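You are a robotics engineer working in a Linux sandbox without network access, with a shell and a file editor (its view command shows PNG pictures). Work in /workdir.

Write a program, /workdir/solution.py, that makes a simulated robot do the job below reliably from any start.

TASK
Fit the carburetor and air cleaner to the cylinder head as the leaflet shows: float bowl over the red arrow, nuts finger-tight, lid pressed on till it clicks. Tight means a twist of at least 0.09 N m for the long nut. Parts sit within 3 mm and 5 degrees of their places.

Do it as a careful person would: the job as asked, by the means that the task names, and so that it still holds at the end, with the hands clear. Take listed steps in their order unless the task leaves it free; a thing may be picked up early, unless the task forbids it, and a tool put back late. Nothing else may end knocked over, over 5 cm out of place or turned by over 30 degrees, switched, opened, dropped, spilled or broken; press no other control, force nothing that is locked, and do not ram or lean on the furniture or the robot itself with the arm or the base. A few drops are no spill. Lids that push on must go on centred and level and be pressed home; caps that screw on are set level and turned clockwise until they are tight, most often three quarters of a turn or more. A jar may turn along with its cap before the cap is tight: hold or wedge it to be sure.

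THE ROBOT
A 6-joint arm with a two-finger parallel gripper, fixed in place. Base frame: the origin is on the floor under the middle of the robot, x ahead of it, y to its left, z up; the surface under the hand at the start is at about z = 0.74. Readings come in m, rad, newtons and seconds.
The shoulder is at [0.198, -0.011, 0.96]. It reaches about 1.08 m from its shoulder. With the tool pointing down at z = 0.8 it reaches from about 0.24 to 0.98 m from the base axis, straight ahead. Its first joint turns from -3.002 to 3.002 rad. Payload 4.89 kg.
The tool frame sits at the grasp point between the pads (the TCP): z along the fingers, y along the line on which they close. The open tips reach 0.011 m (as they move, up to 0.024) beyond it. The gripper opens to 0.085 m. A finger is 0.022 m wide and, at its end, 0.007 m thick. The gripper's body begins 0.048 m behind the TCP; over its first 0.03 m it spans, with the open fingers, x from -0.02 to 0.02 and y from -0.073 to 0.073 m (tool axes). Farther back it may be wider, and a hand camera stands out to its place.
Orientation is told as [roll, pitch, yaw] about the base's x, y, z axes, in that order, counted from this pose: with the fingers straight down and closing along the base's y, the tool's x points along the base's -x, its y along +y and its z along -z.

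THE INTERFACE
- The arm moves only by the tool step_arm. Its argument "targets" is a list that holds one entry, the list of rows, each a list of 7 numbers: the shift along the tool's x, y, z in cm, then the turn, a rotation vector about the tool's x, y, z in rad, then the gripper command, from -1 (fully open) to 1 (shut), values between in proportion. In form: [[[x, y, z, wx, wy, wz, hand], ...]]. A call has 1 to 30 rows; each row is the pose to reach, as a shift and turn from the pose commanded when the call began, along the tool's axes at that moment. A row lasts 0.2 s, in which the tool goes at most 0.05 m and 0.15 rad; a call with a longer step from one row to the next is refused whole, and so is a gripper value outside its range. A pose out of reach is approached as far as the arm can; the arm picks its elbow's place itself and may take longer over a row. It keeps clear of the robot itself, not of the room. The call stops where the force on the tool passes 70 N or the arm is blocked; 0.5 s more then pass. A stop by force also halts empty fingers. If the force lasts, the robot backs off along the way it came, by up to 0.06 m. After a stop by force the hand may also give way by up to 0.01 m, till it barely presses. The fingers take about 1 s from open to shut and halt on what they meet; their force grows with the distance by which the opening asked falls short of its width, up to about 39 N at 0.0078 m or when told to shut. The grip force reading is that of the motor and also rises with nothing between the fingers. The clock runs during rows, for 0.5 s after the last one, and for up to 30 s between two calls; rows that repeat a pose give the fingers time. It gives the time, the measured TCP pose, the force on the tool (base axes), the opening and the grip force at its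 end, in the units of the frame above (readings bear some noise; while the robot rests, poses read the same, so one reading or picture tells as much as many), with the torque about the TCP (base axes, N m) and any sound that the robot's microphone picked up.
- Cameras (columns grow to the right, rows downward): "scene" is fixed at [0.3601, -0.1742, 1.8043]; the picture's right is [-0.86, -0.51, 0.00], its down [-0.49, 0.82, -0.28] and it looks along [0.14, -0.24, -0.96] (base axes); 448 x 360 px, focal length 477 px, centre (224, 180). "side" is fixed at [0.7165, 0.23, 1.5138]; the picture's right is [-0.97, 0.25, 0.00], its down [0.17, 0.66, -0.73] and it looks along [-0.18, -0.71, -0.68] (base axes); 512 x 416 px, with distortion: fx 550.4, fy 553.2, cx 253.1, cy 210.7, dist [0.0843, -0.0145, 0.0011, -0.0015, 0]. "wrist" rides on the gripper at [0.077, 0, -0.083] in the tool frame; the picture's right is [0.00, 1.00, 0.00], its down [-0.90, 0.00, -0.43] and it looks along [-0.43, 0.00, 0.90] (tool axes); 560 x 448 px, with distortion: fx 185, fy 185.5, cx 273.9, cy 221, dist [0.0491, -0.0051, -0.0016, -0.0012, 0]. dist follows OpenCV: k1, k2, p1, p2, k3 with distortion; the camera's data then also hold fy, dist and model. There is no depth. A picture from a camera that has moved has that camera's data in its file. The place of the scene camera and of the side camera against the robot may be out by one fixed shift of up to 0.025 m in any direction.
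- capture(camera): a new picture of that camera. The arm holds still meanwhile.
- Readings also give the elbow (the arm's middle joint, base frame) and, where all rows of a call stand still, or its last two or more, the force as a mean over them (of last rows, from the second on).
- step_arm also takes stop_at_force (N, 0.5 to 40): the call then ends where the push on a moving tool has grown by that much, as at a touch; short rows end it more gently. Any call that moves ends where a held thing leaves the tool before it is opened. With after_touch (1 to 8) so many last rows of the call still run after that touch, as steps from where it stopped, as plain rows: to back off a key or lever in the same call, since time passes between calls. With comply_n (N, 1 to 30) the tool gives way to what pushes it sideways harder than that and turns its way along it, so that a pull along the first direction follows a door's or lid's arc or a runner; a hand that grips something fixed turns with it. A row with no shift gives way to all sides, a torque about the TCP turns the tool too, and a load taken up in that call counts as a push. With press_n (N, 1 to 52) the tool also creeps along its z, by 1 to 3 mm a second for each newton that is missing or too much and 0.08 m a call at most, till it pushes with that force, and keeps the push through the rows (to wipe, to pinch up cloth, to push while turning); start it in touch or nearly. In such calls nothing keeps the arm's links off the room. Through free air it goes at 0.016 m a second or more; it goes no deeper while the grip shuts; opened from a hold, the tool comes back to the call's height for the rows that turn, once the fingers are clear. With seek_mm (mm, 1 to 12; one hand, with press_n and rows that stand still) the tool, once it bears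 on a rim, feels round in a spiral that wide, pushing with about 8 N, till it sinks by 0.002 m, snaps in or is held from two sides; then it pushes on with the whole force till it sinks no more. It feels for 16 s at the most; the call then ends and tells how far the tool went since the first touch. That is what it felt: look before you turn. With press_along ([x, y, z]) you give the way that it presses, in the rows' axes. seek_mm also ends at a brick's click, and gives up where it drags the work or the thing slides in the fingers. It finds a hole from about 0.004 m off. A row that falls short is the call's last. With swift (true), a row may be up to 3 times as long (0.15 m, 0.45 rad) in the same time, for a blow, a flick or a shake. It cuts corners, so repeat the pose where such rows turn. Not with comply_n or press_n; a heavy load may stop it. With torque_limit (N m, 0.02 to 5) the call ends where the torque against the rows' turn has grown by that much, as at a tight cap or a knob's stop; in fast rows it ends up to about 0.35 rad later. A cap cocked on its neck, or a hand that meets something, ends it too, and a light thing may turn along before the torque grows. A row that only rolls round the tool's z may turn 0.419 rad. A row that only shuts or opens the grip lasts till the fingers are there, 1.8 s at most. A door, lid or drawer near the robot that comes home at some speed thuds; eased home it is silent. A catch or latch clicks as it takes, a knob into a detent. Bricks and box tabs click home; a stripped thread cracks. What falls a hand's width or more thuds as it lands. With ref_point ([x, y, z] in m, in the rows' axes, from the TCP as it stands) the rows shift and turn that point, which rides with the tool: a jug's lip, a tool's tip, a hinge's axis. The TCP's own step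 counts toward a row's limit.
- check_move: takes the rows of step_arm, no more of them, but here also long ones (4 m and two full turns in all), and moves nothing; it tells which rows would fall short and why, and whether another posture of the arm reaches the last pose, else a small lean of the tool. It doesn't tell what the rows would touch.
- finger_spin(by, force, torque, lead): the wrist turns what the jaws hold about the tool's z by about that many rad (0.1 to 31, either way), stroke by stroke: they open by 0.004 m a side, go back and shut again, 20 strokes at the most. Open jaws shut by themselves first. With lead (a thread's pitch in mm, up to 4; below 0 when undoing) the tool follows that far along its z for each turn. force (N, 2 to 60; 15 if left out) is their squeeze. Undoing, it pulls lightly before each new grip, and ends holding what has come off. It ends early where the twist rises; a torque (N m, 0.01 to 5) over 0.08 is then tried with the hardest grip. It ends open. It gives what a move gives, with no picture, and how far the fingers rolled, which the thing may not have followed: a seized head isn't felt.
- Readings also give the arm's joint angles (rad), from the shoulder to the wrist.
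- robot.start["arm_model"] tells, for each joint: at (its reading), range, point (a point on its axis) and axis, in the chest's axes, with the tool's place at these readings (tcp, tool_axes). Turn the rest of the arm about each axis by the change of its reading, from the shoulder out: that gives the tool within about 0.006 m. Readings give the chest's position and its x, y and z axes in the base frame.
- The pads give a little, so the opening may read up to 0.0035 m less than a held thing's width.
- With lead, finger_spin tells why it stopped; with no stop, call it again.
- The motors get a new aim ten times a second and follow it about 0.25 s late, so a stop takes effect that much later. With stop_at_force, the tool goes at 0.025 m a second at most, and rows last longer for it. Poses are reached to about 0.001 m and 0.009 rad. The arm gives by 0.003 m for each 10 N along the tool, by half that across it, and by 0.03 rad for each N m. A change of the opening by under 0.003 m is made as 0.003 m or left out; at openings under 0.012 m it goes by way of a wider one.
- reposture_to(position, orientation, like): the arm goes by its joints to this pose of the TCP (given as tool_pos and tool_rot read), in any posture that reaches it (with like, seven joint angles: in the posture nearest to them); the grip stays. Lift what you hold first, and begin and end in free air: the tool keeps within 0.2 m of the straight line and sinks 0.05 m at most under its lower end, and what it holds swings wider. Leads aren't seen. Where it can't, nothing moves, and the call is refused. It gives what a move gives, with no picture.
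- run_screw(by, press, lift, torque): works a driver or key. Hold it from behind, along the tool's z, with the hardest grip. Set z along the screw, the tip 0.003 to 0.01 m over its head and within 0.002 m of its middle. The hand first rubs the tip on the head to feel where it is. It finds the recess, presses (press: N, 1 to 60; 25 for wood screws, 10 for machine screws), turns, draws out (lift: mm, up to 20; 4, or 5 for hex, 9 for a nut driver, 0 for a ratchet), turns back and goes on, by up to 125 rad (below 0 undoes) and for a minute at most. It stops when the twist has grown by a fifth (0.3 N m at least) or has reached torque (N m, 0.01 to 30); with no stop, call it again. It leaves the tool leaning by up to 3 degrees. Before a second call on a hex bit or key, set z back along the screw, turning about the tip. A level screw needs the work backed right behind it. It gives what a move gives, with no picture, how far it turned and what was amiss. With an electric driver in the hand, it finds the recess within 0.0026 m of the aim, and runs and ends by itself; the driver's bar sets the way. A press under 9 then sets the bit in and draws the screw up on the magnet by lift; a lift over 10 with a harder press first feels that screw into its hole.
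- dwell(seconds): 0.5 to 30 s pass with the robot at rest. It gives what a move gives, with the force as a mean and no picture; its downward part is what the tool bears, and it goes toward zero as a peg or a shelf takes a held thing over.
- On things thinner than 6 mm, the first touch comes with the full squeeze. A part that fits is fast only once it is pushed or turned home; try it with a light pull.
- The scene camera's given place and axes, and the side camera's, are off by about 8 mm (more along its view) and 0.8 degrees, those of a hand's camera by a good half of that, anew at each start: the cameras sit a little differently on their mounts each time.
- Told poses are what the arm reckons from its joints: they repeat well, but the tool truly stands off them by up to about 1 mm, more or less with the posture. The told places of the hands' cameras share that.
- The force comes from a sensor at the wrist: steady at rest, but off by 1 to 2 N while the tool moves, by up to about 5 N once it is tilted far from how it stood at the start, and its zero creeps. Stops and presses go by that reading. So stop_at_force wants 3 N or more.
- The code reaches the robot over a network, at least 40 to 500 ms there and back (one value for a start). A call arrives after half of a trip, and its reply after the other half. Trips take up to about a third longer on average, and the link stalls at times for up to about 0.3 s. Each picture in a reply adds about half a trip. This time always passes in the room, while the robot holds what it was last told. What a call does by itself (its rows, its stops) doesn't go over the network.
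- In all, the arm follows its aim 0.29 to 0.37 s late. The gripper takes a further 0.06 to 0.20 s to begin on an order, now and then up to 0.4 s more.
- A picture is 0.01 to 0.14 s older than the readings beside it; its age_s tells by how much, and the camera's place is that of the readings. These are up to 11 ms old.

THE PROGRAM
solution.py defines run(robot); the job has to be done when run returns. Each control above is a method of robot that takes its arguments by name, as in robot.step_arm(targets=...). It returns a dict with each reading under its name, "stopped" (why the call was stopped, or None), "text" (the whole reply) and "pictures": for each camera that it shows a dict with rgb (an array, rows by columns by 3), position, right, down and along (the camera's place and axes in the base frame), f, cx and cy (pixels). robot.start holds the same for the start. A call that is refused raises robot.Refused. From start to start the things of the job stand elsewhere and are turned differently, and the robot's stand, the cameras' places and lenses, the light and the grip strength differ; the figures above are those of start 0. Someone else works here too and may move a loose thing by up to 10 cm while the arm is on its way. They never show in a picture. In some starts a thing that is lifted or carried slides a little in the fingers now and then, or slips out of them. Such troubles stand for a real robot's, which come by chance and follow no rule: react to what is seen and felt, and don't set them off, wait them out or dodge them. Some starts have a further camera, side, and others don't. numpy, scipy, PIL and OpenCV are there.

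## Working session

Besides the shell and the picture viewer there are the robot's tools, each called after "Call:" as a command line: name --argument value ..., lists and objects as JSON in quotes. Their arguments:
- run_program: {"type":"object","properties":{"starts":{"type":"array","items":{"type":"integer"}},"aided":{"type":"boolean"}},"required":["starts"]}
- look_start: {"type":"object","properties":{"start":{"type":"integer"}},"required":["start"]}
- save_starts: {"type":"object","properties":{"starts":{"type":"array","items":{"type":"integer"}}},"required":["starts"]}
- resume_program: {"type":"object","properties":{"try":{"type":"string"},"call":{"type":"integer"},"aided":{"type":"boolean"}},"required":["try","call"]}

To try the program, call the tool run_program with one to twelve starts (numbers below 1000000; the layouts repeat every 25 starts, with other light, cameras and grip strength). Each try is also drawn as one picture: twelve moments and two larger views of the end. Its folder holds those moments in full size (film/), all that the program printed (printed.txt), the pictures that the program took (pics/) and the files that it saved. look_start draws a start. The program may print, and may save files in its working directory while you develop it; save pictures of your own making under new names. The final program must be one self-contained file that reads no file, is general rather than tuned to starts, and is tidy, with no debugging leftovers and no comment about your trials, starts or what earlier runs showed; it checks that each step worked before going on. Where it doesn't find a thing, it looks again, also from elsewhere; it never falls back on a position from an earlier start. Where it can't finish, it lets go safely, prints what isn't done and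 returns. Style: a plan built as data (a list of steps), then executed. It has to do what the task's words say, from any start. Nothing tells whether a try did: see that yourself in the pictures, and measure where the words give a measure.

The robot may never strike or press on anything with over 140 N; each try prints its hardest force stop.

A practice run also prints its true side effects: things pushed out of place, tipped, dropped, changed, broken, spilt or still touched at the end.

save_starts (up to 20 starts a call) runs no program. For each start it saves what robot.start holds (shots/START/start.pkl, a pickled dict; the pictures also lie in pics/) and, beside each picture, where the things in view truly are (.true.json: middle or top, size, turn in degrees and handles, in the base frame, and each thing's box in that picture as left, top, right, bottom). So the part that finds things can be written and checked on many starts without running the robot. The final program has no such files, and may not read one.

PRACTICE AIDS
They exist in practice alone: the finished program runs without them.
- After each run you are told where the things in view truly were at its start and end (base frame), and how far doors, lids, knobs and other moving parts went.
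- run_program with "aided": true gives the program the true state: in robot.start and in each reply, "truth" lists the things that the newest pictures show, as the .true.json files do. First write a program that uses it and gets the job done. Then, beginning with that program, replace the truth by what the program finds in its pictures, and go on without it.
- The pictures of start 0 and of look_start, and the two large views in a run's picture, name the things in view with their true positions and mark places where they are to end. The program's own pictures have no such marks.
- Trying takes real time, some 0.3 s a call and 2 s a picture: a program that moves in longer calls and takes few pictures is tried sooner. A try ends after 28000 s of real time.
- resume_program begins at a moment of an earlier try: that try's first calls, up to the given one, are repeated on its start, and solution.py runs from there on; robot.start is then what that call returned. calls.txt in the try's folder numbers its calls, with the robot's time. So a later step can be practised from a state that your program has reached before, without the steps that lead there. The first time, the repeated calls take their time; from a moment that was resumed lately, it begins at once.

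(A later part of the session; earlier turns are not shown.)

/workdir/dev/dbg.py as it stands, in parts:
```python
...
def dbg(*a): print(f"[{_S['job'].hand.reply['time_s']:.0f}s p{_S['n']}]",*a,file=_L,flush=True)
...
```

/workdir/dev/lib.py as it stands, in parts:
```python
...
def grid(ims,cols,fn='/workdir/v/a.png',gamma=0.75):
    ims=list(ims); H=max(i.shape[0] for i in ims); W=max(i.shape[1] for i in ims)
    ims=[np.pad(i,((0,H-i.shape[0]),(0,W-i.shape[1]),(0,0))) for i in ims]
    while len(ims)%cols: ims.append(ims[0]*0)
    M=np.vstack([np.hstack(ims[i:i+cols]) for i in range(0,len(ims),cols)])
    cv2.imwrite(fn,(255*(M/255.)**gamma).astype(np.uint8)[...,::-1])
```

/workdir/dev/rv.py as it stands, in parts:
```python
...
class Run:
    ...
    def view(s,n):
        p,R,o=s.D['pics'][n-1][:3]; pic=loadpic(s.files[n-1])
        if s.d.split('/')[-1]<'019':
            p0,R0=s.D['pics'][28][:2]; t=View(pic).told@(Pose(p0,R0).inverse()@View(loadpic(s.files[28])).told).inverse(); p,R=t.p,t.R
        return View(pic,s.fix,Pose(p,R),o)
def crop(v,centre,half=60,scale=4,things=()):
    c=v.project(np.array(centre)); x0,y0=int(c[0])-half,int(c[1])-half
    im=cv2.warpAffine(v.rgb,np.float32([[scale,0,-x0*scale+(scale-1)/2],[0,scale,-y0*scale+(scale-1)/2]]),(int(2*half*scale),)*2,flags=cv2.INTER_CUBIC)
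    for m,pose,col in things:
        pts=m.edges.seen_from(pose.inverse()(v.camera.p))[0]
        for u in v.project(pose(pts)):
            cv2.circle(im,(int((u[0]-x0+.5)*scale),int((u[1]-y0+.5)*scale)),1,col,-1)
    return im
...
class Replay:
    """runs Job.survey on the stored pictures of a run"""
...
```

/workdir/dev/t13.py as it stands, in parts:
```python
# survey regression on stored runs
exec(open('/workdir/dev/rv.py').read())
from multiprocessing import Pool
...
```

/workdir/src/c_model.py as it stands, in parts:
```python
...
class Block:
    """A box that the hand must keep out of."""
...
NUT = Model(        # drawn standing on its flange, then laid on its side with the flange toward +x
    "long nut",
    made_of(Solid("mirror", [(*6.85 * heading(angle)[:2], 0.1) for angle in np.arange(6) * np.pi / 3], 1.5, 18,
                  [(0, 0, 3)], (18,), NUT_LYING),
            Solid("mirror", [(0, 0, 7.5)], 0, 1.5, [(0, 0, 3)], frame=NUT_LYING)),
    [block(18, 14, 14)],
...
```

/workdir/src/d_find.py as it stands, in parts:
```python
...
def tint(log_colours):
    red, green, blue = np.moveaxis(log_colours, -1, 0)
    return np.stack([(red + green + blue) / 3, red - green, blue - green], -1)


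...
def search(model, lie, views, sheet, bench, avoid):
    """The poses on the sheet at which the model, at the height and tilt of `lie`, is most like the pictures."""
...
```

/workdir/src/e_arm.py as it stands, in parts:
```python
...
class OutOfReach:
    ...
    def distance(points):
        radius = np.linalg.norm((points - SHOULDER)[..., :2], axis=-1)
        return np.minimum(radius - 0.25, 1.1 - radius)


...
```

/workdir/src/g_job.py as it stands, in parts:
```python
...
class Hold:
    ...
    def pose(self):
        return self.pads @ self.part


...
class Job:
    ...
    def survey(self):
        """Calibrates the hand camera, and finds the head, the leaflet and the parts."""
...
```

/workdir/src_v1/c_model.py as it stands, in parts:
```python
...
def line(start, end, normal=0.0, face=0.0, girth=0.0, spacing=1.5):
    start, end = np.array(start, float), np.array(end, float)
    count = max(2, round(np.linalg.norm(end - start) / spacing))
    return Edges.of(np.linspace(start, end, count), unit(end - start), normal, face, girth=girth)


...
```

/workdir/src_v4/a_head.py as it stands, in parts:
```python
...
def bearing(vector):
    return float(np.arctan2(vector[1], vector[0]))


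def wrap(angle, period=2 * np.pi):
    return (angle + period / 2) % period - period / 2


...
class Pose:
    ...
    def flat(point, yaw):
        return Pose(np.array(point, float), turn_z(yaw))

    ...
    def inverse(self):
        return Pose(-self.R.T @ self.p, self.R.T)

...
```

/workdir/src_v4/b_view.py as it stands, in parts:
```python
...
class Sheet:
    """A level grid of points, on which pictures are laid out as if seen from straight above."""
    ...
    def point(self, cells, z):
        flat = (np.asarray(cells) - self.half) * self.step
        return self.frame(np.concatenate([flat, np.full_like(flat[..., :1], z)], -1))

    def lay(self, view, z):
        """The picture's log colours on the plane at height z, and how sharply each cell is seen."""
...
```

View /workdir/runs/053_start24/film.png

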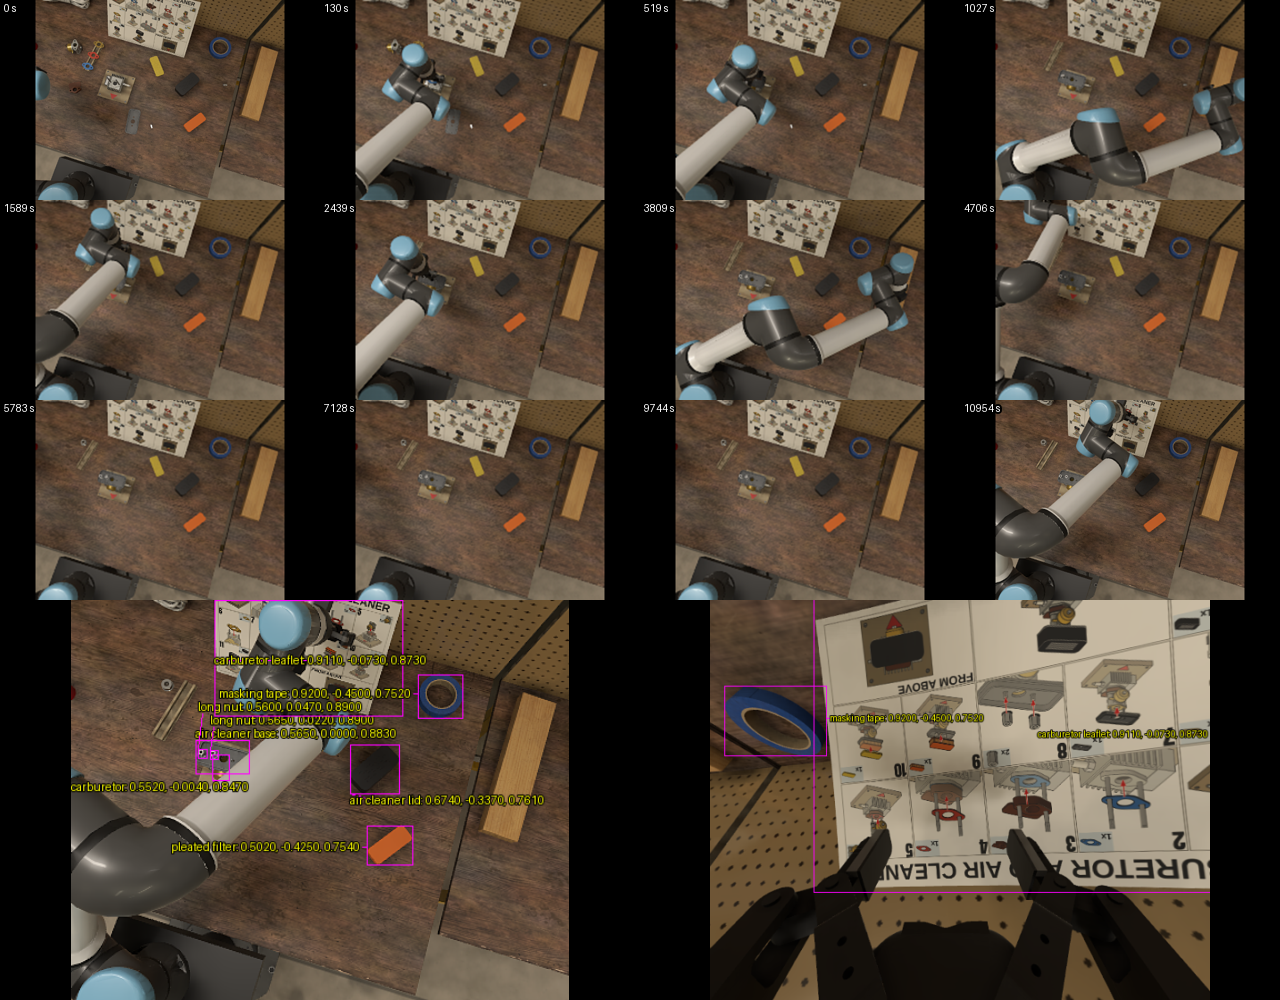

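```bash
cd /workdir && cat dev/lib.py | head -40; grep -n "p6[4-9]\]\|p7[0-6]\]\|p12[1-7]\]" runs/053_start24/dbg.txt | cut -c1-190
cat > dev/t20.py <<'E'
exec(open('/workdir/dev/rv.py').read())
r=Run('/workdir/runs/053_start24')
ims=[]
for n in [68,69,70,71,72,73,74,75,124,125,126,127]:
    v=r.view(n); h=r.D['holds'].get(n)
    th=[(NUT,v.tool@Pose(h[1],h[2]),(0,255,0))] if h else []
    c=v.tool(np.array([0,0,0.02]))
    im=crop(v,c,40,4,th); cv2.putText(im,str(n),(5,20),0,0.7,(255,255,0),2); ims.append(im)
grid(ims,4)
E
python3 dev/t20.py
```

```text
import glob,json,pickle,sys,time,os
src=''.join(open(f).read() for f in sorted(glob.glob('/workdir/src/*.py')))
exec(compile(src,'all','exec'))
np.set_printoptions(precision=4,suppress=True,linewidth=200)
def truth(s):
    T={}
    for c in ['scene','wrist','side']:
        for t in json.load(open(f'/workdir/shots/{s%25}/pics/000_{c}.true.json'))['things']:
            T[(t['name'],tuple(t['centre']))]=t
    return list(T.values())
def loadpic(fn):
    p=json.load(open(fn[:-4]+'.json')); p['rgb']=cv2.imread(fn)[...,::-1].copy(); return p
_d=pickle.load(open('/workdir/shots/0/start.pkl','rb'))
_M=View(_d['pictures']['wrist']).told
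_m=_d['arm_model']
MOUNT=Pose(np.array(_d['tool_pos']),DOWN_AXES).inverse()@_M
def mkview(p,fix=np.zeros(6),opening=0.085):
    t=View(p).told@MOUNT.inverse()
    return View(p,fix,t,opening)
def loadrun(d,cam='wrist'): return [loadpic(f) for f in sorted(glob.glob(d+f'/pics/*_{cam}.png'))]
def grid(ims,cols,fn='/workdir/v/a.png',gamma=0.75):
    ims=list(ims); H=max(i.shape[0] for i in ims); W=max(i.shape[1] for i in ims)
    ims=[np.pad(i,((0,H-i.shape[0]),(0,W-i.shape[1]),(0,0))) for i in ims]
    while len(ims)%cols: ims.append(ims[0]*0)
    M=np.vstack([np.hstack(ims[i:i+cols]) for i in range(0,len(ims),cols)])
    cv2.imwrite(fn,(255*(M/255.)**gamma).astype(np.uint8)[...,::-1])
84:[558s p65] spot long nut 3  (423.0 -227.8 739.4) [-0 -0 32] 0.66 w14.7 /11.6 6s TRUE (422 -228 747) y-148 t93
85:[558s p65]   choose (True, 1.12, 0.0138, 'lean', 0.39)
86:[576s p66]    there (423.1 -227.4 739.4) rv(-0.000 -0.000 0.558) 0.49 
87:[584s p66]     creep free (-0.2 -0.4 -0.2) -0.4 -0.1 -0.1
88:[584s p67]    there (422.7 -227.7 739.4) rv(0.000 -0.000 0.558) 0.65 
89:[587s p67]    grip 0.0058 -> 0.0141 18.2 [0.3, 0.2, -0.3]
90:[590s p69]    hold (0.0 0.1) -0.001 share 0.93 0.93 n=90 TRUE (-0.5 0.4 7.5) tilt 93
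91:[600s p70]    hold (-0.5 -0.1) -0.001 share 0.78 0.78 n=90 TRUE (1.5 0.6 7.1) tilt 0
92:[610s p70]     reply: stopped in row 2: touch as was asked; the co   (-21.6 0.2 149.0) [2.5, -5.5, -0.7] 0.0141
93:[610s p70]     creep TOUCH (-21.6 0.2 149.0) -0.2 0.3 0.0 0.4 0.0
94:[612s p71]    hold (-0.5 -0.1) -0.002 share 0.58 0.74 n=90 TRUE (3.7 1.4 6.3) tilt 0
95:[622s p71]     reply: stopped in row 2: touch as was asked; the co   (-21.8 0.1 151.3) [2.3, -5.1, -0.6] 0.0141
96:[622s p71]     creep TOUCH (-21.8 0.1 151.3) 0.2 0.6 0.3 0.3
97:[624s p72]    hold (2.3 2.7) -0.004 share 0.35 0.70 n=90 TRUE (2.0 1.1 7.9) tilt 0
98:[634s p72]     creep TOUCH (-20.4 0.0 149.6) 0.8 0.7 0.6 0.8 2.8
99:[637s p73]    hold (2.6 8.9) -0.001 share 0.22 0.54 n=90 TRUE (2.6 1.3 12.7) tilt 6
100:[645s p73]     reply: stopped in row 2: touch as was asked; the co   (-22.4 0.2 156.5) [2.4, -4.9, 0.0] 0.0126
101:[645s p73]     creep TOUCH (-22.4 0.2 156.5) -0.6 0.0
102:[646s p74]    hold (2.5 9.0) -0.360 share 0.37 0.54 n=90 TRUE (1.3 0.9 14.2) tilt 6
103:[658s p74]     creep TOUCH (-21.6 1.1 149.9) 0.0 0.3 0.2 1.0 2.3
104:[660s p75]    hold (3.0 9.3) -0.361 share 0.39 0.39 n=90 TRUE (0.5 1.6 12.9) tilt 26
105:[673s p75]     reply: stopped in row 2: touch as was asked; the co   (-21.7 -1.1 148.4) [2.1, -3.3, -0.4] 0.0126
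106:[673s p75]     creep TOUCH (-21.7 -1.1 148.4) 0.4 0.1 0.1 0.4 0.2 0.2
107:[676s p75]     creep free (-21.9 -1.2 147.7) 1.3
108:[678s p75]    grip 0.0248 -> 0.0252 0.0 [2.0, -3.6, -0.2]
109:[678s p75]   let go (-21.9 -1.2 147.7) rv(0.002 -0.002 -1.567) base None
127:[1206s p121] spot long nut 3 FALLEN (687.9 -515.8 740.5) [6 -3 107] 0.63 w13.9 /13.9 31s TRUE (688 -516 747) y-74 t93
128:[1206s p121]   choose (True, 0.85, 0.0138, 'lean', 0.39)
129:[1243s p122]    there (689.2 -516.3 739.9) rv(0.000 -0.000 1.866) 0.50 
130:[1251s p122]     creep free (0.1 -0.2 -0.2) 0.2 -0.2 -0.4
131:[1251s p123]    there (688.5 -515.8 740.0) rv(0.000 -0.000 1.885) 0.49 
132:[1254s p123]    grip 0.0058 -> 0.0141 18.7 [-0.2, 2.1, 0.3]
133:[1257s p125]    hold (-0.1 0.0) -0.000 share 0.78 0.78 n=85 TRUE (-0.0 1.2 6.5) tilt 93
134:[1268s p126]    hold (-9.0 9.1) 0.001 share 0.43 0.67 n=85 TRUE (5.0 0.6 17.8) tilt 0
135:[1272s p126]     reply: stopped in row 4: touch as was asked; the co   (-22.2 0.4 165.3) [3.0, -4.7, -0.5] 0.0141
136:[1274s p127]    hold (-9.2 9.1) -0.001 share 0.56 0.64 n=85 TRUE (4.9 0.5 17.7) tilt 0
137:[1278s p127]     reply: stopped in row 3: touch as was asked; the co   (-22.5 0.5 164.7) [2.9, -4.7, 1.9] 0.0141
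```

View /workdir/v/a.png

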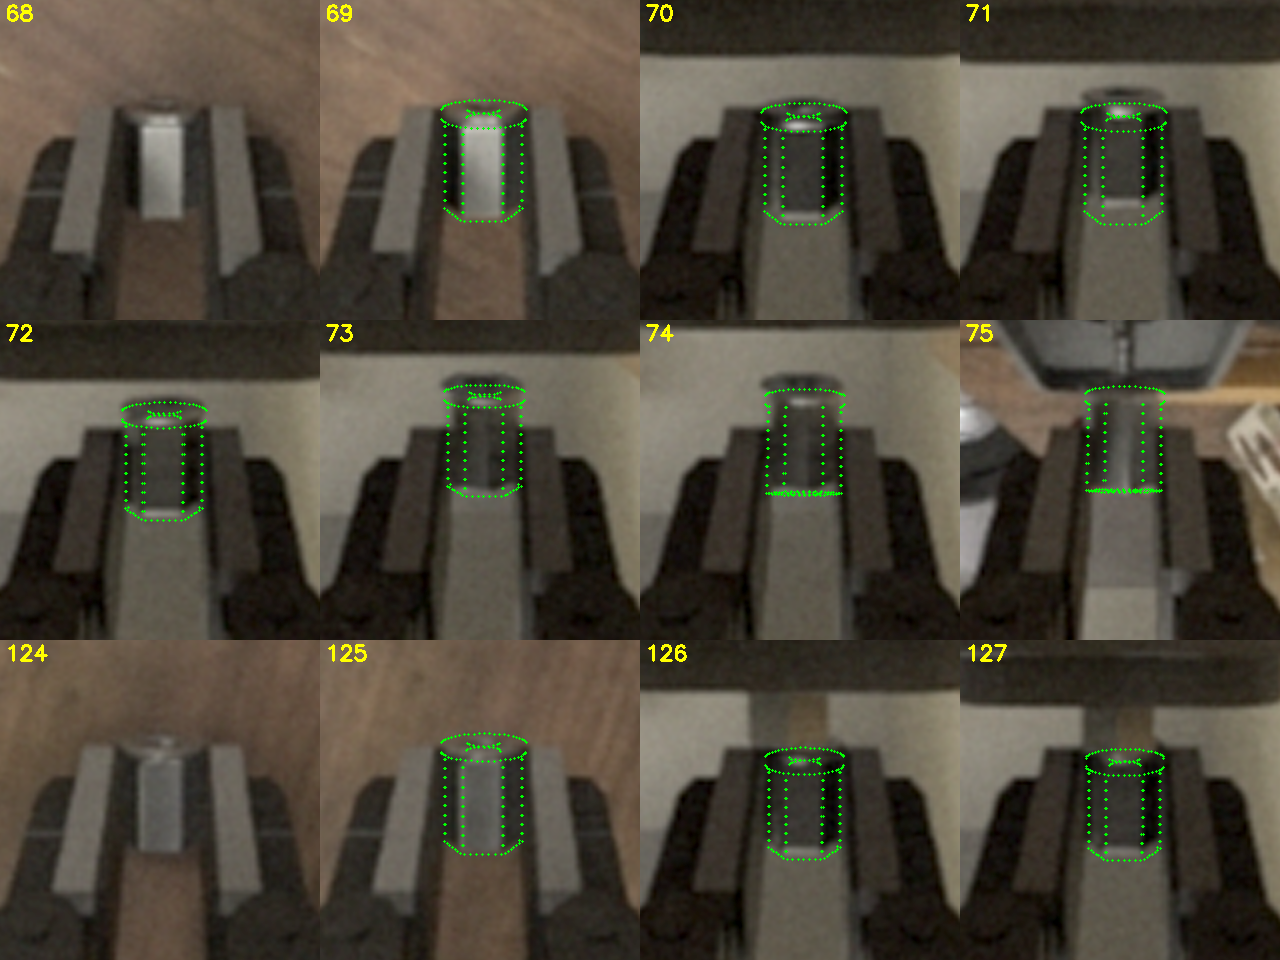

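```bash
cd /workdir && cat > dev/t21.py <<'E'
import glob,re
# for each set_on: sequence of (hold true, touch height)
for d in sorted(glob.glob('runs/0[3-9]*_start*')):
    try: L=open(d+'/dbg.txt').read().split('\n')
    except: continue
    cur=None; seq=[]
    for l in L:
        m=re.search(r'spot (.*?) \d+ ',l)
        if m: cur=m.group(1)
        if cur!='long nut': seq=[]; continue
        m=re.search(r'hold \((\S+) (\S+)\) (\S+) share (\S+) (\S+).*?(?:TRUE \((\S+) (\S+) (\S+)\))',l)
        if m: hold=f"h({m[1]},{m[2]}|{m[4]}) T({m[6]},{m[7]},{m[8]})"
        m=re.search(r'creep (TOUCH|free) \((-?2\d\.\d) (\S+) (1[456]\d\.\d)\)',l)
        if m: seq.append(f"{hold if not seq or 1 else ''} {m[1][0]}{m[4]}"); hold=''
        if 'SEATED' in l and seq:
            print(d[5:],' ; '.join(seq[:4]),'->','NOT' if 'NOT' in l else 'ok'); seq=[]
E
python3 dev/t21.py | cut -c1-200
```

```text
037_start9 h(-0.0,-0.1|0.87) T(0.3,0.9,6.8) T147.8 ;  f147.8 -> ok
050_start11 h(0.2,0.6|0.74) T(-1.3,0.3,6.6) f147.5 ;  f147.5 -> ok
050_start11 h(0.1,0.1|0.75) T(-0.5,0.2,8.2) T148.1 ;  f148.1 -> ok
050_start12 h(0.4,0.4|0.69) T(-0.9,-0.2,7.7) T149.4 ; h(0.5,0.6|0.70) T(-1.4,-0.1,7.8) f146.8 ;  f146.8 -> ok
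050_start12 h(0.6,0.7|0.80) T(-2.1,0.1,7.6) T146.3 ;  f146.3 -> ok
050_start7 h(-0.1,0.1|0.63) T(0.1,-0.9,7.4) f147.8 ;  f147.8 -> ok
050_start7 h(0.9,0.3|0.79) T(-1.3,-0.2,7.3) f146.1 ;  f146.1 -> ok
050_start9 h(-0.3,-0.2|0.77) T(0.6,0.6,6.5) f148.0 ;  f148.1 -> ok
050_start9 h(-0.2,-0.0|0.72) T(0.0,0.5,6.4) T147.8 ;  T147.9 -> ok
051_start13 h(-0.2,0.2|0.58) T(-0.6,-0.1,5.9) T151.3 ; h(-0.2,0.2|0.59) T(-0.6,-0.3,5.3) f147.4 ;  f147.5 -> ok
051_start13 h(0.0,0.1|0.70) T(-0.2,-0.5,5.7) f147.5 ;  f147.6 -> ok
051_start14 h(-0.2,0.3|0.70) T(0.3,-0.9,6.9) T147.7 ;  f147.7 -> ok
051_start14 h(-0.4,-0.1|0.80) T(0.5,-0.3,7.1) T148.2 ;  T148.1 -> ok
051_start15 h(0.4,0.3|0.58) T(-0.8,-0.9,7.1) T150.3 ; h(0.5,0.2|0.51) T(-0.4,-0.6,6.8) T150.1 ; h(0.6,0.2|0.53) T(-0.8,-1.4,6.8) T151.5 ; h(0.7,0.2|0.51) T(-0.4,-0.4,6.7) T148.6 -> ok
051_start15 h(-0.0,-0.0|0.49) T(0.7,-0.9,7.5) f147.7 ;  f147.8 -> ok
051_start16 h(0.0,0.4|0.80) T(0.8,-0.2,9.3) T148.8 ; h(-0.0,0.7|0.82) T(0.2,0.0,8.9) f147.9 ;  T147.9 -> NOT
051_start16 h(-0.0,0.1|0.88) T(0.5,-0.3,8.6) T147.6 ;  f147.6 -> ok
051_start16 h(-0.1,-0.0|0.71) T(1.2,-0.0,8.3) f147.5 ;  f147.5 -> ok
051_start17 h(0.4,0.4|0.67) T(-0.8,0.1,5.5) f146.7 ;  f146.7 -> ok
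051_start17 h(0.4,0.6|0.76) T(-0.6,0.2,6.4) T147.4 ;  f147.2 -> ok
051_start18 h(-0.1,-0.1|0.76) T(-0.4,-0.3,7.0) T148.7 ; h(-0.1,-0.2|0.80) T(-0.4,0.5,7.1) T147.7 ;  f147.6 -> ok
051_start18 h(0.4,-0.0|0.80) T(-0.7,0.2,6.4) f147.9 ;  f147.9 -> ok
052_start19 h(-0.3,0.2|0.75) T(-0.2,-0.4,7.3) f147.7 ;  T147.6 -> ok
052_start19 h(0.0,0.1|0.71) T(0.1,-1.5,6.6) T147.7 ;  f147.7 -> ok
052_start20 h(0.2,0.4|0.70) T(-0.8,1.1,7.7) f147.0 ;  f147.0 -> ok
052_start20 h(0.1,0.0|0.67) T(-0.6,1.0,7.8) T146.3 ;  f147.0 -> ok
052_start21 h(0.5,0.5|0.67) T(-0.8,-0.7,6.6) T147.5 ;  f147.4 -> ok
052_start21 h(-0.1,0.3|0.65) T(-1.6,-1.0,6.8) T147.7 ;  f147.7 -> ok
052_start22 h(0.6,0.3|0.67) T(-0.4,-1.0,7.4) f146.7 ;  f146.6 -> ok
052_start22 h(-0.7,-0.5|0.54) T(0.8,-0.7,7.1) f148.7 ;  f148.6 -> ok
053_start0 h(-0.1,0.2|0.79) T(0.2,1.3,7.1) T147.3 ;  f147.3 -> ok
053_start0 h(0.1,0.1|0.65) T(0.2,-0.4,7.8) T147.7 ;  T147.7 -> ok
053_start1 h(-0.2,-0.1|0.71) T(0.0,-0.4,7.8) T148.4 ;  f148.4 -> ok
053_start1 h(-0.5,-0.2|0.81) T(0.4,-0.4,8.7) f148.8 ;  f148.7 -> ok
053_start2 h(0.5,0.7|0.58) T(-0.4,0.5,6.4) f147.2 ;  f147.2 -> ok
053_start2 h(0.7,0.7|0.82) T(-0.5,0.2,6.5) T146.3 ;  f146.3 -> ok
053_start22 h(0.3,0.3|0.81) T(-0.6,-0.8,7.2) f146.9 ;  f146.9 -> ok
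053_start22 h(-0.0,0.0|0.60) T(0.4,-0.8,6.4) T147.1 ;  T147.1 -> ok
053_start23 h(0.4,0.4|0.67) T(-0.9,1.1,5.4) f146.6 ;  f146.6 -> ok
053_start23 h(0.6,0.6|0.76) T(-1.0,1.2,6.8) T146.8 ;  f146.8 -> ok
053_start24 h(-0.5,-0.1|0.78) T(1.5,0.6,7.1) T149.0 ; h(-0.5,-0.1|0.58) T(3.7,1.4,6.3) T151.3 ; h(2.3,2.7|0.35) T(2.0,1.1,7.9) T149.6 ; h(2.6,8.9|0.22) T(2.6,1.3,12.7) T156.5 -> NOT
053_start24 h(-0.3,0.2|0.70) T(0.4,1.3,6.1) T147.9 ;  T147.9 -> ok
054_start4 h(0.5,0.4|0.77) T(0.1,0.9,6.3) T147.0 ;  f147.0 -> ok
054_start4 h(0.1,0.2|0.73) T(0.3,1.3,6.0) T148.1 ;  T148.1 -> ok
```

```bash
cd /workdir && cp -r src src_v5 && ls runs | grep -E "^05[0-4]" | tr '\n' ' ' && cat > dev/t22.py <<'E'
exec(open('/workdir/dev/rv.py').read())
from multiprocessing import Pool
def one(d):
    r=Run(d); s=int(d.split('start')[1]); j=Replay(r,s); j.survey()
    pickle.dump(dict(head=(j.head.p,j.head.R),z=j.z,bench=j.bench,middle=j.middle,area=j.area,fix=j.hand.fix,first=[(b.pose.p,b.pose.R,b.half) for b in j.first_blocks],leaflet=[(b.pose.p,b.pose.R,b.half) for b in j.leaflet]),open(f'/workdir/v/sv_{s}.pkl','wb'))
    return d
if __name__=='__main__':
    ds={int(d.split('start')[1]):d for d in sorted(glob.glob('/workdir/runs/0[45]*_start*')) if os.path.exists(d+'/dbg.pkl') and d.split('/')[-1]>='046' and len(pickle.load(open(d+'/dbg.pkl','rb'))['pics'])>60}
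    print(sorted(ds)); pickle.dump(ds,open('/workdir/v/ds.pkl','wb'))
    with Pool(2) as p: print(p.map(one,list(ds.values())))
E
export OMP_NUM_THREADS=1 OPENBLAS_NUM_THREADS=1; time python3 dev/t22.py 2>&1 | tail -5 | cut -c1-600
```

```text
050_start11 050_start12 050_start7 050_start9 051_start13 051_start14 051_start15 051_start16 051_start17 051_start18 052_start19 052_start20 052_start21 052_start22 053_start0 053_start1 053_start2 053_start22 053_start23 053_start24 054_start4 
Still running in the background as job /tmp/bash_jobs.1000/01cae2b4351f (pid 14688).
```

```bash
cd /workdir && cat /tmp/bash_jobs.1000/01cae2b4351f/stdout | tail -3 | cut -c1-300; cat > dev/sv.py <<'E'
exec(open('/workdir/dev/rv.py').read())
DS=pickle.load(open('/workdir/v/ds.pkl','rb'))
def load(s):
    r=Run(DS[s]); D=pickle.load(open(f'/workdir/v/sv_{s}.pkl','rb')); j=Replay(r,s)
    j.head=Pose(*D['head']); j.z=D['z']; j.bench=D['bench']; j.middle=D['middle']; j.area=D['area']; j.hand.fix=D['fix']
    j.first_blocks=[Block(Pose(p,R),h) for p,R,h in D['first']]; j.leaflet=[Block(Pose(p,R),h) for p,R,h in D['leaflet']]
    j.overview=[r.view(n) for n in range(1,10)]
    return r,j
def mosaic(views,sheet,z):
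    laid=[sheet.lay(v,z) for v in views]; w=np.array([s for _,s in laid]); c=np.array([c for c,_ in laid])
    k=w.argmax(0); im=np.take_along_axis(c,k[None,...,None],0)[0]
    return np.clip(np.exp(im)-12,0,255).astype(np.uint8)*(w.max(0)>0)[...,None].astype(np.uint8)
def cell(sheet,p): return (sheet.frame.inverse()(np.array(p))[...,:2]/sheet.step+sheet.half)
E
cat > dev/t23.py <<'E'
exec(open('/workdir/dev/sv.py').read())
ims=[]
for s in eval(sys.argv[1]):
    r,j=load(s)
    if not j.leaflet: print(s,'no leaflet'); continue
    lf=j.leaflet[2].pose@Pose.flat((0,-0.3,-0.005),0)
    sheet=Sheet(lf(np.array([0,-0.15,0])),0.85,0.55,0.004,lf.yaw)
    im=mosaic(j.overview,sheet,j.z).copy()
    for y in (0,.1,.2,.3):
        a,b=cell(sheet,lf(np.array([[-.85,y,0],[.85,y,0]]))).astype(int); cv2.line(im,tuple(a),tuple(b),(0,255,0),1)
    cv2.polylines(im,[cell(sheet,np.c_[j.area[:,0],np.zeros(len(j.area))]).astype(np.int32)],True,(255,255,0),1)
    im=im[::-1].copy(); cv2.putText(im,str(s),(5,20),0,.7,(255,0,255),2); ims.append(im)
    print(s,np.degrees(wrap(lf.yaw-j.head.yaw)).round(),(lf.inverse()(j.head.p)*1000).round(),np.degrees(wrap(lf.yaw+np.pi/2-bearing(j.middle))).round())
grid(ims,3)
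E
python3 dev/t23.py "[0,1,2,4,7,9,11,12,13,14,15,24]"
```

```text
050_start11 050_start12 050_start7 050_start9 051_start13 051_start14 051_start15 051_start16 051_start17 051_start18 052_start19 052_start20 052_start21 052_start22 053_start0 053_start1 053_start2 053_start22 053_start23 053_start24 054_start4 [0, 1, 2, 4, 7, 9, 11, 12, 13, 14, 15, 16, 17, 18, 19,
['/workdir/runs/050_start11', '/workdir/runs/050_start12', '/workdir/runs/050_start7', '/workdir/runs/050_start9', '/workdir/runs/051_start13', '/workdir/runs/051_start14', '/workdir/runs/051_start15', '/workdir/runs/051_start16', '/workdir/runs/051_start17', '/workdir/runs/051_start18', '/workdir/r
0 0.0 [ -33. -252.   -1.] -5.0
1 -1.0 [ -87. -256.   -1.] -12.0
2 3.0 [-144. -239.    0.] -9.0
4 9.0 [ -60. -216.   -1.] 7.0
7 -1.0 [ -80. -256.   -0.] -8.0
9 0.0 [ -82. -249.   -1.] -14.0
11 2.0 [-115. -250.   -1.] 11.0
12 -4.0 [-105. -253.   -1.] -14.0
13 -2.0 [ -55. -247.   -0.] -13.0
14 -2.0 [ -73. -256.   -0.] -15.0
15 -4.0 [  10. -214.    0.] -2.0
24 0.0 [ -76. -252.   -0.] 21.0
```

View /workdir/v/a.png

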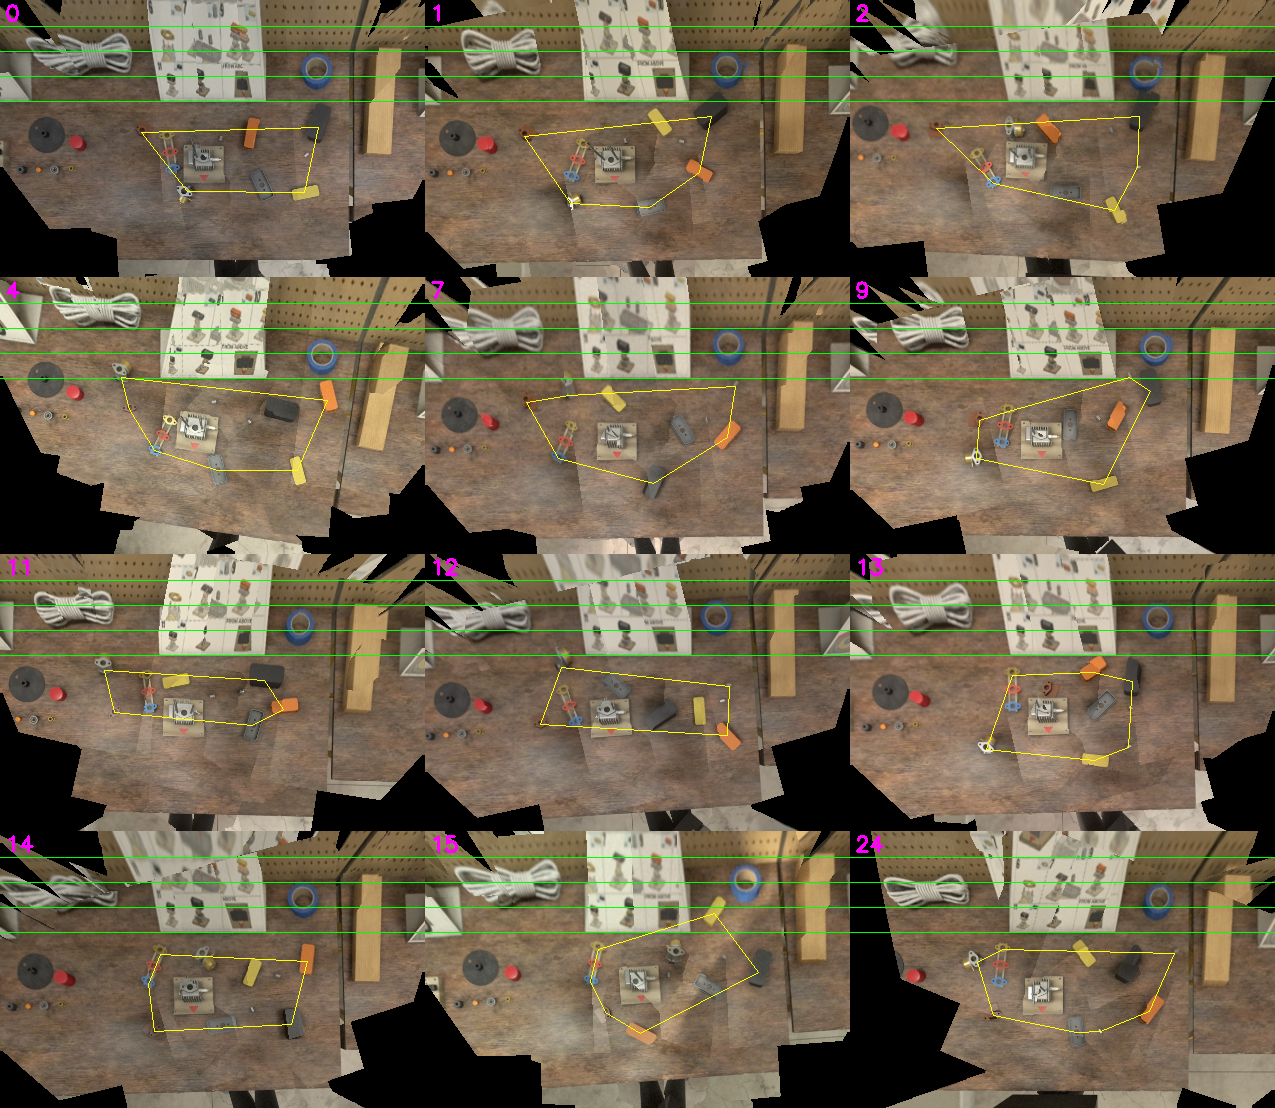

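```bash
cd /workdir && cat > dev/t24.py <<'E'
exec(open('/workdir/dev/sv.py').read())
import warnings; warnings.simplefilter('ignore')
ims=[]
for s in eval(sys.argv[1]):
    r,j=load(s)
    sheet=Sheet(j.middle,0.5,0.8,0.004,bearing(j.middle))
    im=mosaic(j.overview,sheet,j.z).copy()
    laid=[sheet.lay(v,j.z) for v in j.overview]
    odd=sum(sharp**2*np.any(np.abs(tint(c)-j.bench)>(0.55,0.16,0.16),-1) for c,sharp in laid)/(sum(sharp**2 for c,sharp in laid)+1e-9)>0.6
    pts=sheet.point(sheet.cells,j.z+0.005)
    known=np.any([b.distance(pts)<0.02 for b in j.first_blocks],0)
    im[odd&~known]=(255,0,255); im[odd&known]=(0,160,255)
    hull=cv2.fillConvexPoly(np.ones(odd.shape,np.uint8),cell(sheet,np.c_[j.area[:,0],np.zeros(len(j.area))]).astype(np.int32),0)
    d=cv2.distanceTransform(hull,cv2.DIST_L2,5)*sheet.step
    im[np.abs(d-0.18)<0.002]=(255,255,0)
    im=np.rot90(im[::-1]).copy(); cv2.putText(im,str(s),(5,20),0,.7,(255,255,255),2); ims.append(im)
grid(ims,3)
E
python3 dev/t24.py "[0,1,2,4,7,9,11,12,15,19,21,24]"
```

```text
(no output)
```

View /workdir/v/a.png

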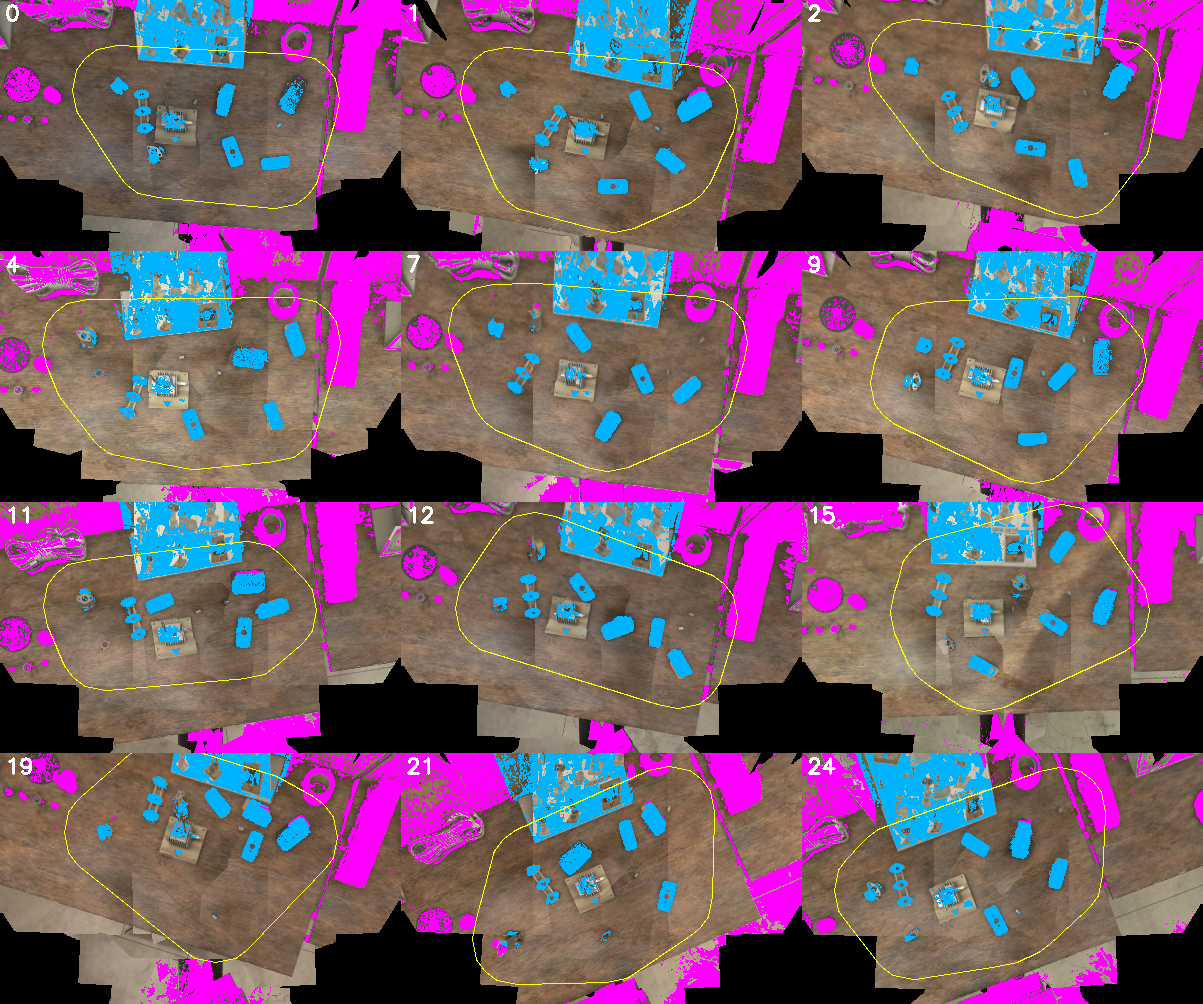

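```bash
cd /workdir && echo "look_at nut likeness:"; grep -h "spot long nut 3  (" runs/05[0-4]*/dbg.txt | sed 's/.*\] \(0\.[0-9]*\) w.*/\1/' | sort | tr '\n' ' '; echo; echo "first share of nut holds:"; grep -h -A12 "spot long nut" runs/05[0-4]*/dbg.txt | grep "hold.*n=[5-9][0-9] " | grep -v 053_start24 | sed 's/.*share \(0\.[0-9]*\) .*/\1/' | sort | uniq -c | awk '{printf "%s×%s ",$2,$1}'; echo; cat dev/edit.py; cat dev/e15.py; cat dev/t13.py
```

```text
look_at nut likeness:
0.24 0.27 0.42 0.43 0.45 0.47 0.48 0.48 0.51 0.52 0.53 0.53 0.54 0.55 0.55 0.55 0.56 0.56 0.56 0.59 0.59 0.60 0.60 0.60 0.61 0.61 0.62 0.62 0.62 0.63 0.63 0.63 0.63 0.64 0.64 0.65 0.65 0.65 0.66 0.66 0.66 0.66 0.67 0.67 0.69 0.69 0.70 0.75 0.76 
first share of nut holds:
0.43×1 0.49×1 0.51×1 0.53×1 0.54×1 0.56×1 0.58×4 0.59×1 0.60×1 0.61×1 0.63×1 0.65×3 0.67×6 0.69×1 0.70×5 0.71×4 0.72×1 0.73×1 0.74×1 0.75×2 0.76×4 0.77×4 0.78×5 0.79×4 0.80×6 0.81×6 0.82×6 0.83×3 0.84×1 0.85×2 0.86×3 0.87×3 0.88×2 0.89×3 0.90×1 0.91×2 0.92×1 0.93×2 0.94×2 0.95×1 
def edit(p,*pairs):
    p='/workdir/'+p; s=open(p).read()
    for a,b in pairs:
        if isinstance(a,tuple):
            i=s.index(a[0]); j=s.index(a[1],i); s=s[:i]+b+s[j:]
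        else:
            assert a in s,a
            s=s.replace(a,b)
    open(p,'w').write(s)

# ---- experiment: drop each part on its way to the head, and get it back
_fo=Hand.follow
def _follow(h,poses,**o):
    if _S.get('drop') is None or not h.carrying: return _fo(h,poses,**o)
    run=np.cumsum(np.linalg.norm(np.diff([h.aim.p]+[p.p for p in poses],axis=0),axis=1))
    if run[-1]<_S['drop']: _S['drop']-=run[-1]; return _fo(h,poses,**o)
    k=int(np.argmax(run>=_S['drop'])); _S['drop']=None; poses=(poses+poses[-1:]*3)[:k+3]
    steps=[h.aim.inverse()@p for p in poses]
    h.order('step_arm',targets=[[[*map(float,100*s.p),*map(float,turn_of(s.R)),float(max(-1,1-2*(h.asked+(.02 if i>=k else 0))/FULL_OPENING))] for i,s in enumerate(steps)]])
    raise Trouble('DROPPED')
Hand.follow=_follow
def _get(j,step):
    losses=0
    for n in range(TRIES):
        try:
            j.advance(step)
            if j.hold: return n+1
        except Trouble as t:
            j.recover(step,t); losses+=isinstance(t,Lost)
            if losses>0: break
    return 0
def _exp(j):
    j.survey(); h=j.hand; rng=np.random.default_rng(int(abs(j.head.p[0]*1e5))); j.on_stack=lambda s:False; j.set_on=lambda s:None; j.base=j.seat(BASE_STEP)
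    for step in [PLAN[i] for i in ORDER]:
        nm=step.model.name; dbg('=====',nm)
        try:
            if not _get(j,step): print(nm,'NOT TAKEN'); continue
            goal=j.tool_at(step,j.best_goal(step,j.hold.pose,j.hold.grasp.opening)[1],j.clear_height(step))
            _S['drop']=rng.uniform(.25,1.0)*np.linalg.norm(goal.p-h.pose.p)
            try: j.travel(goal); _S['drop']=1e-9; h.rise(.002)
            except Trouble as t: j.recover(step,t)
            t0=_t.time(); n=_get(j,step); t=_true(nm,h.pose.p)
            txt=f"{nm} {'OK' if n else 'FAILED'} {n} {_t.time()-t0:.0f}s"+(f" tilt {t['tilt']} vs {np.degrees((h.pose@j.hold.pose).tilt):.0f}" if n and t else '')
            print(txt); dbg('RESULT',txt)
            if n: j.set_down(step)
        except Trouble as t: print(nm,'trouble',t); j.recover(step,t)
Job.run=_exp
_rc2=Job.recover
def _quiet(j,s,t):
    import io,contextlib
    with contextlib.redirect_stdout(io.StringIO()): _rc2(j,s,t)
Job.recover=_quiet
ORDER=(8,10,9,6,4,0)
# survey regression on stored runs
exec(open('/workdir/dev/rv.py').read())
from multiprocessing import Pool
OFFS={'insulator block':(0,12),'carburetor':(2.5,-11.2)}
def job(d):
    r=Run(d); k=int(d.split('start')[-1]); j=Replay(r,k); t=time.time(); j.survey(); T=truth(k); bad=[]
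    for s in PLAN:
        if s not in j.places: bad.append(s.model.name+' missing'); continue
        e=min(np.linalg.norm((j.places[s]([*MM*np.array(OFFS.get(s.model.name,(0,0))),0])-t['centre'])[:2]) for t in T if t['name']==s.model.name)
        if e>.008: bad.append(f'{s.model.name} {e*1000:.0f}')
    return d[-11:],bad,round(time.time()-t)
with Pool(2) as p:
    for x in p.imap(job,sorted(glob.glob('/workdir/runs/'+sys.argv[1]))): print(x,end=' ',flush=True)
```

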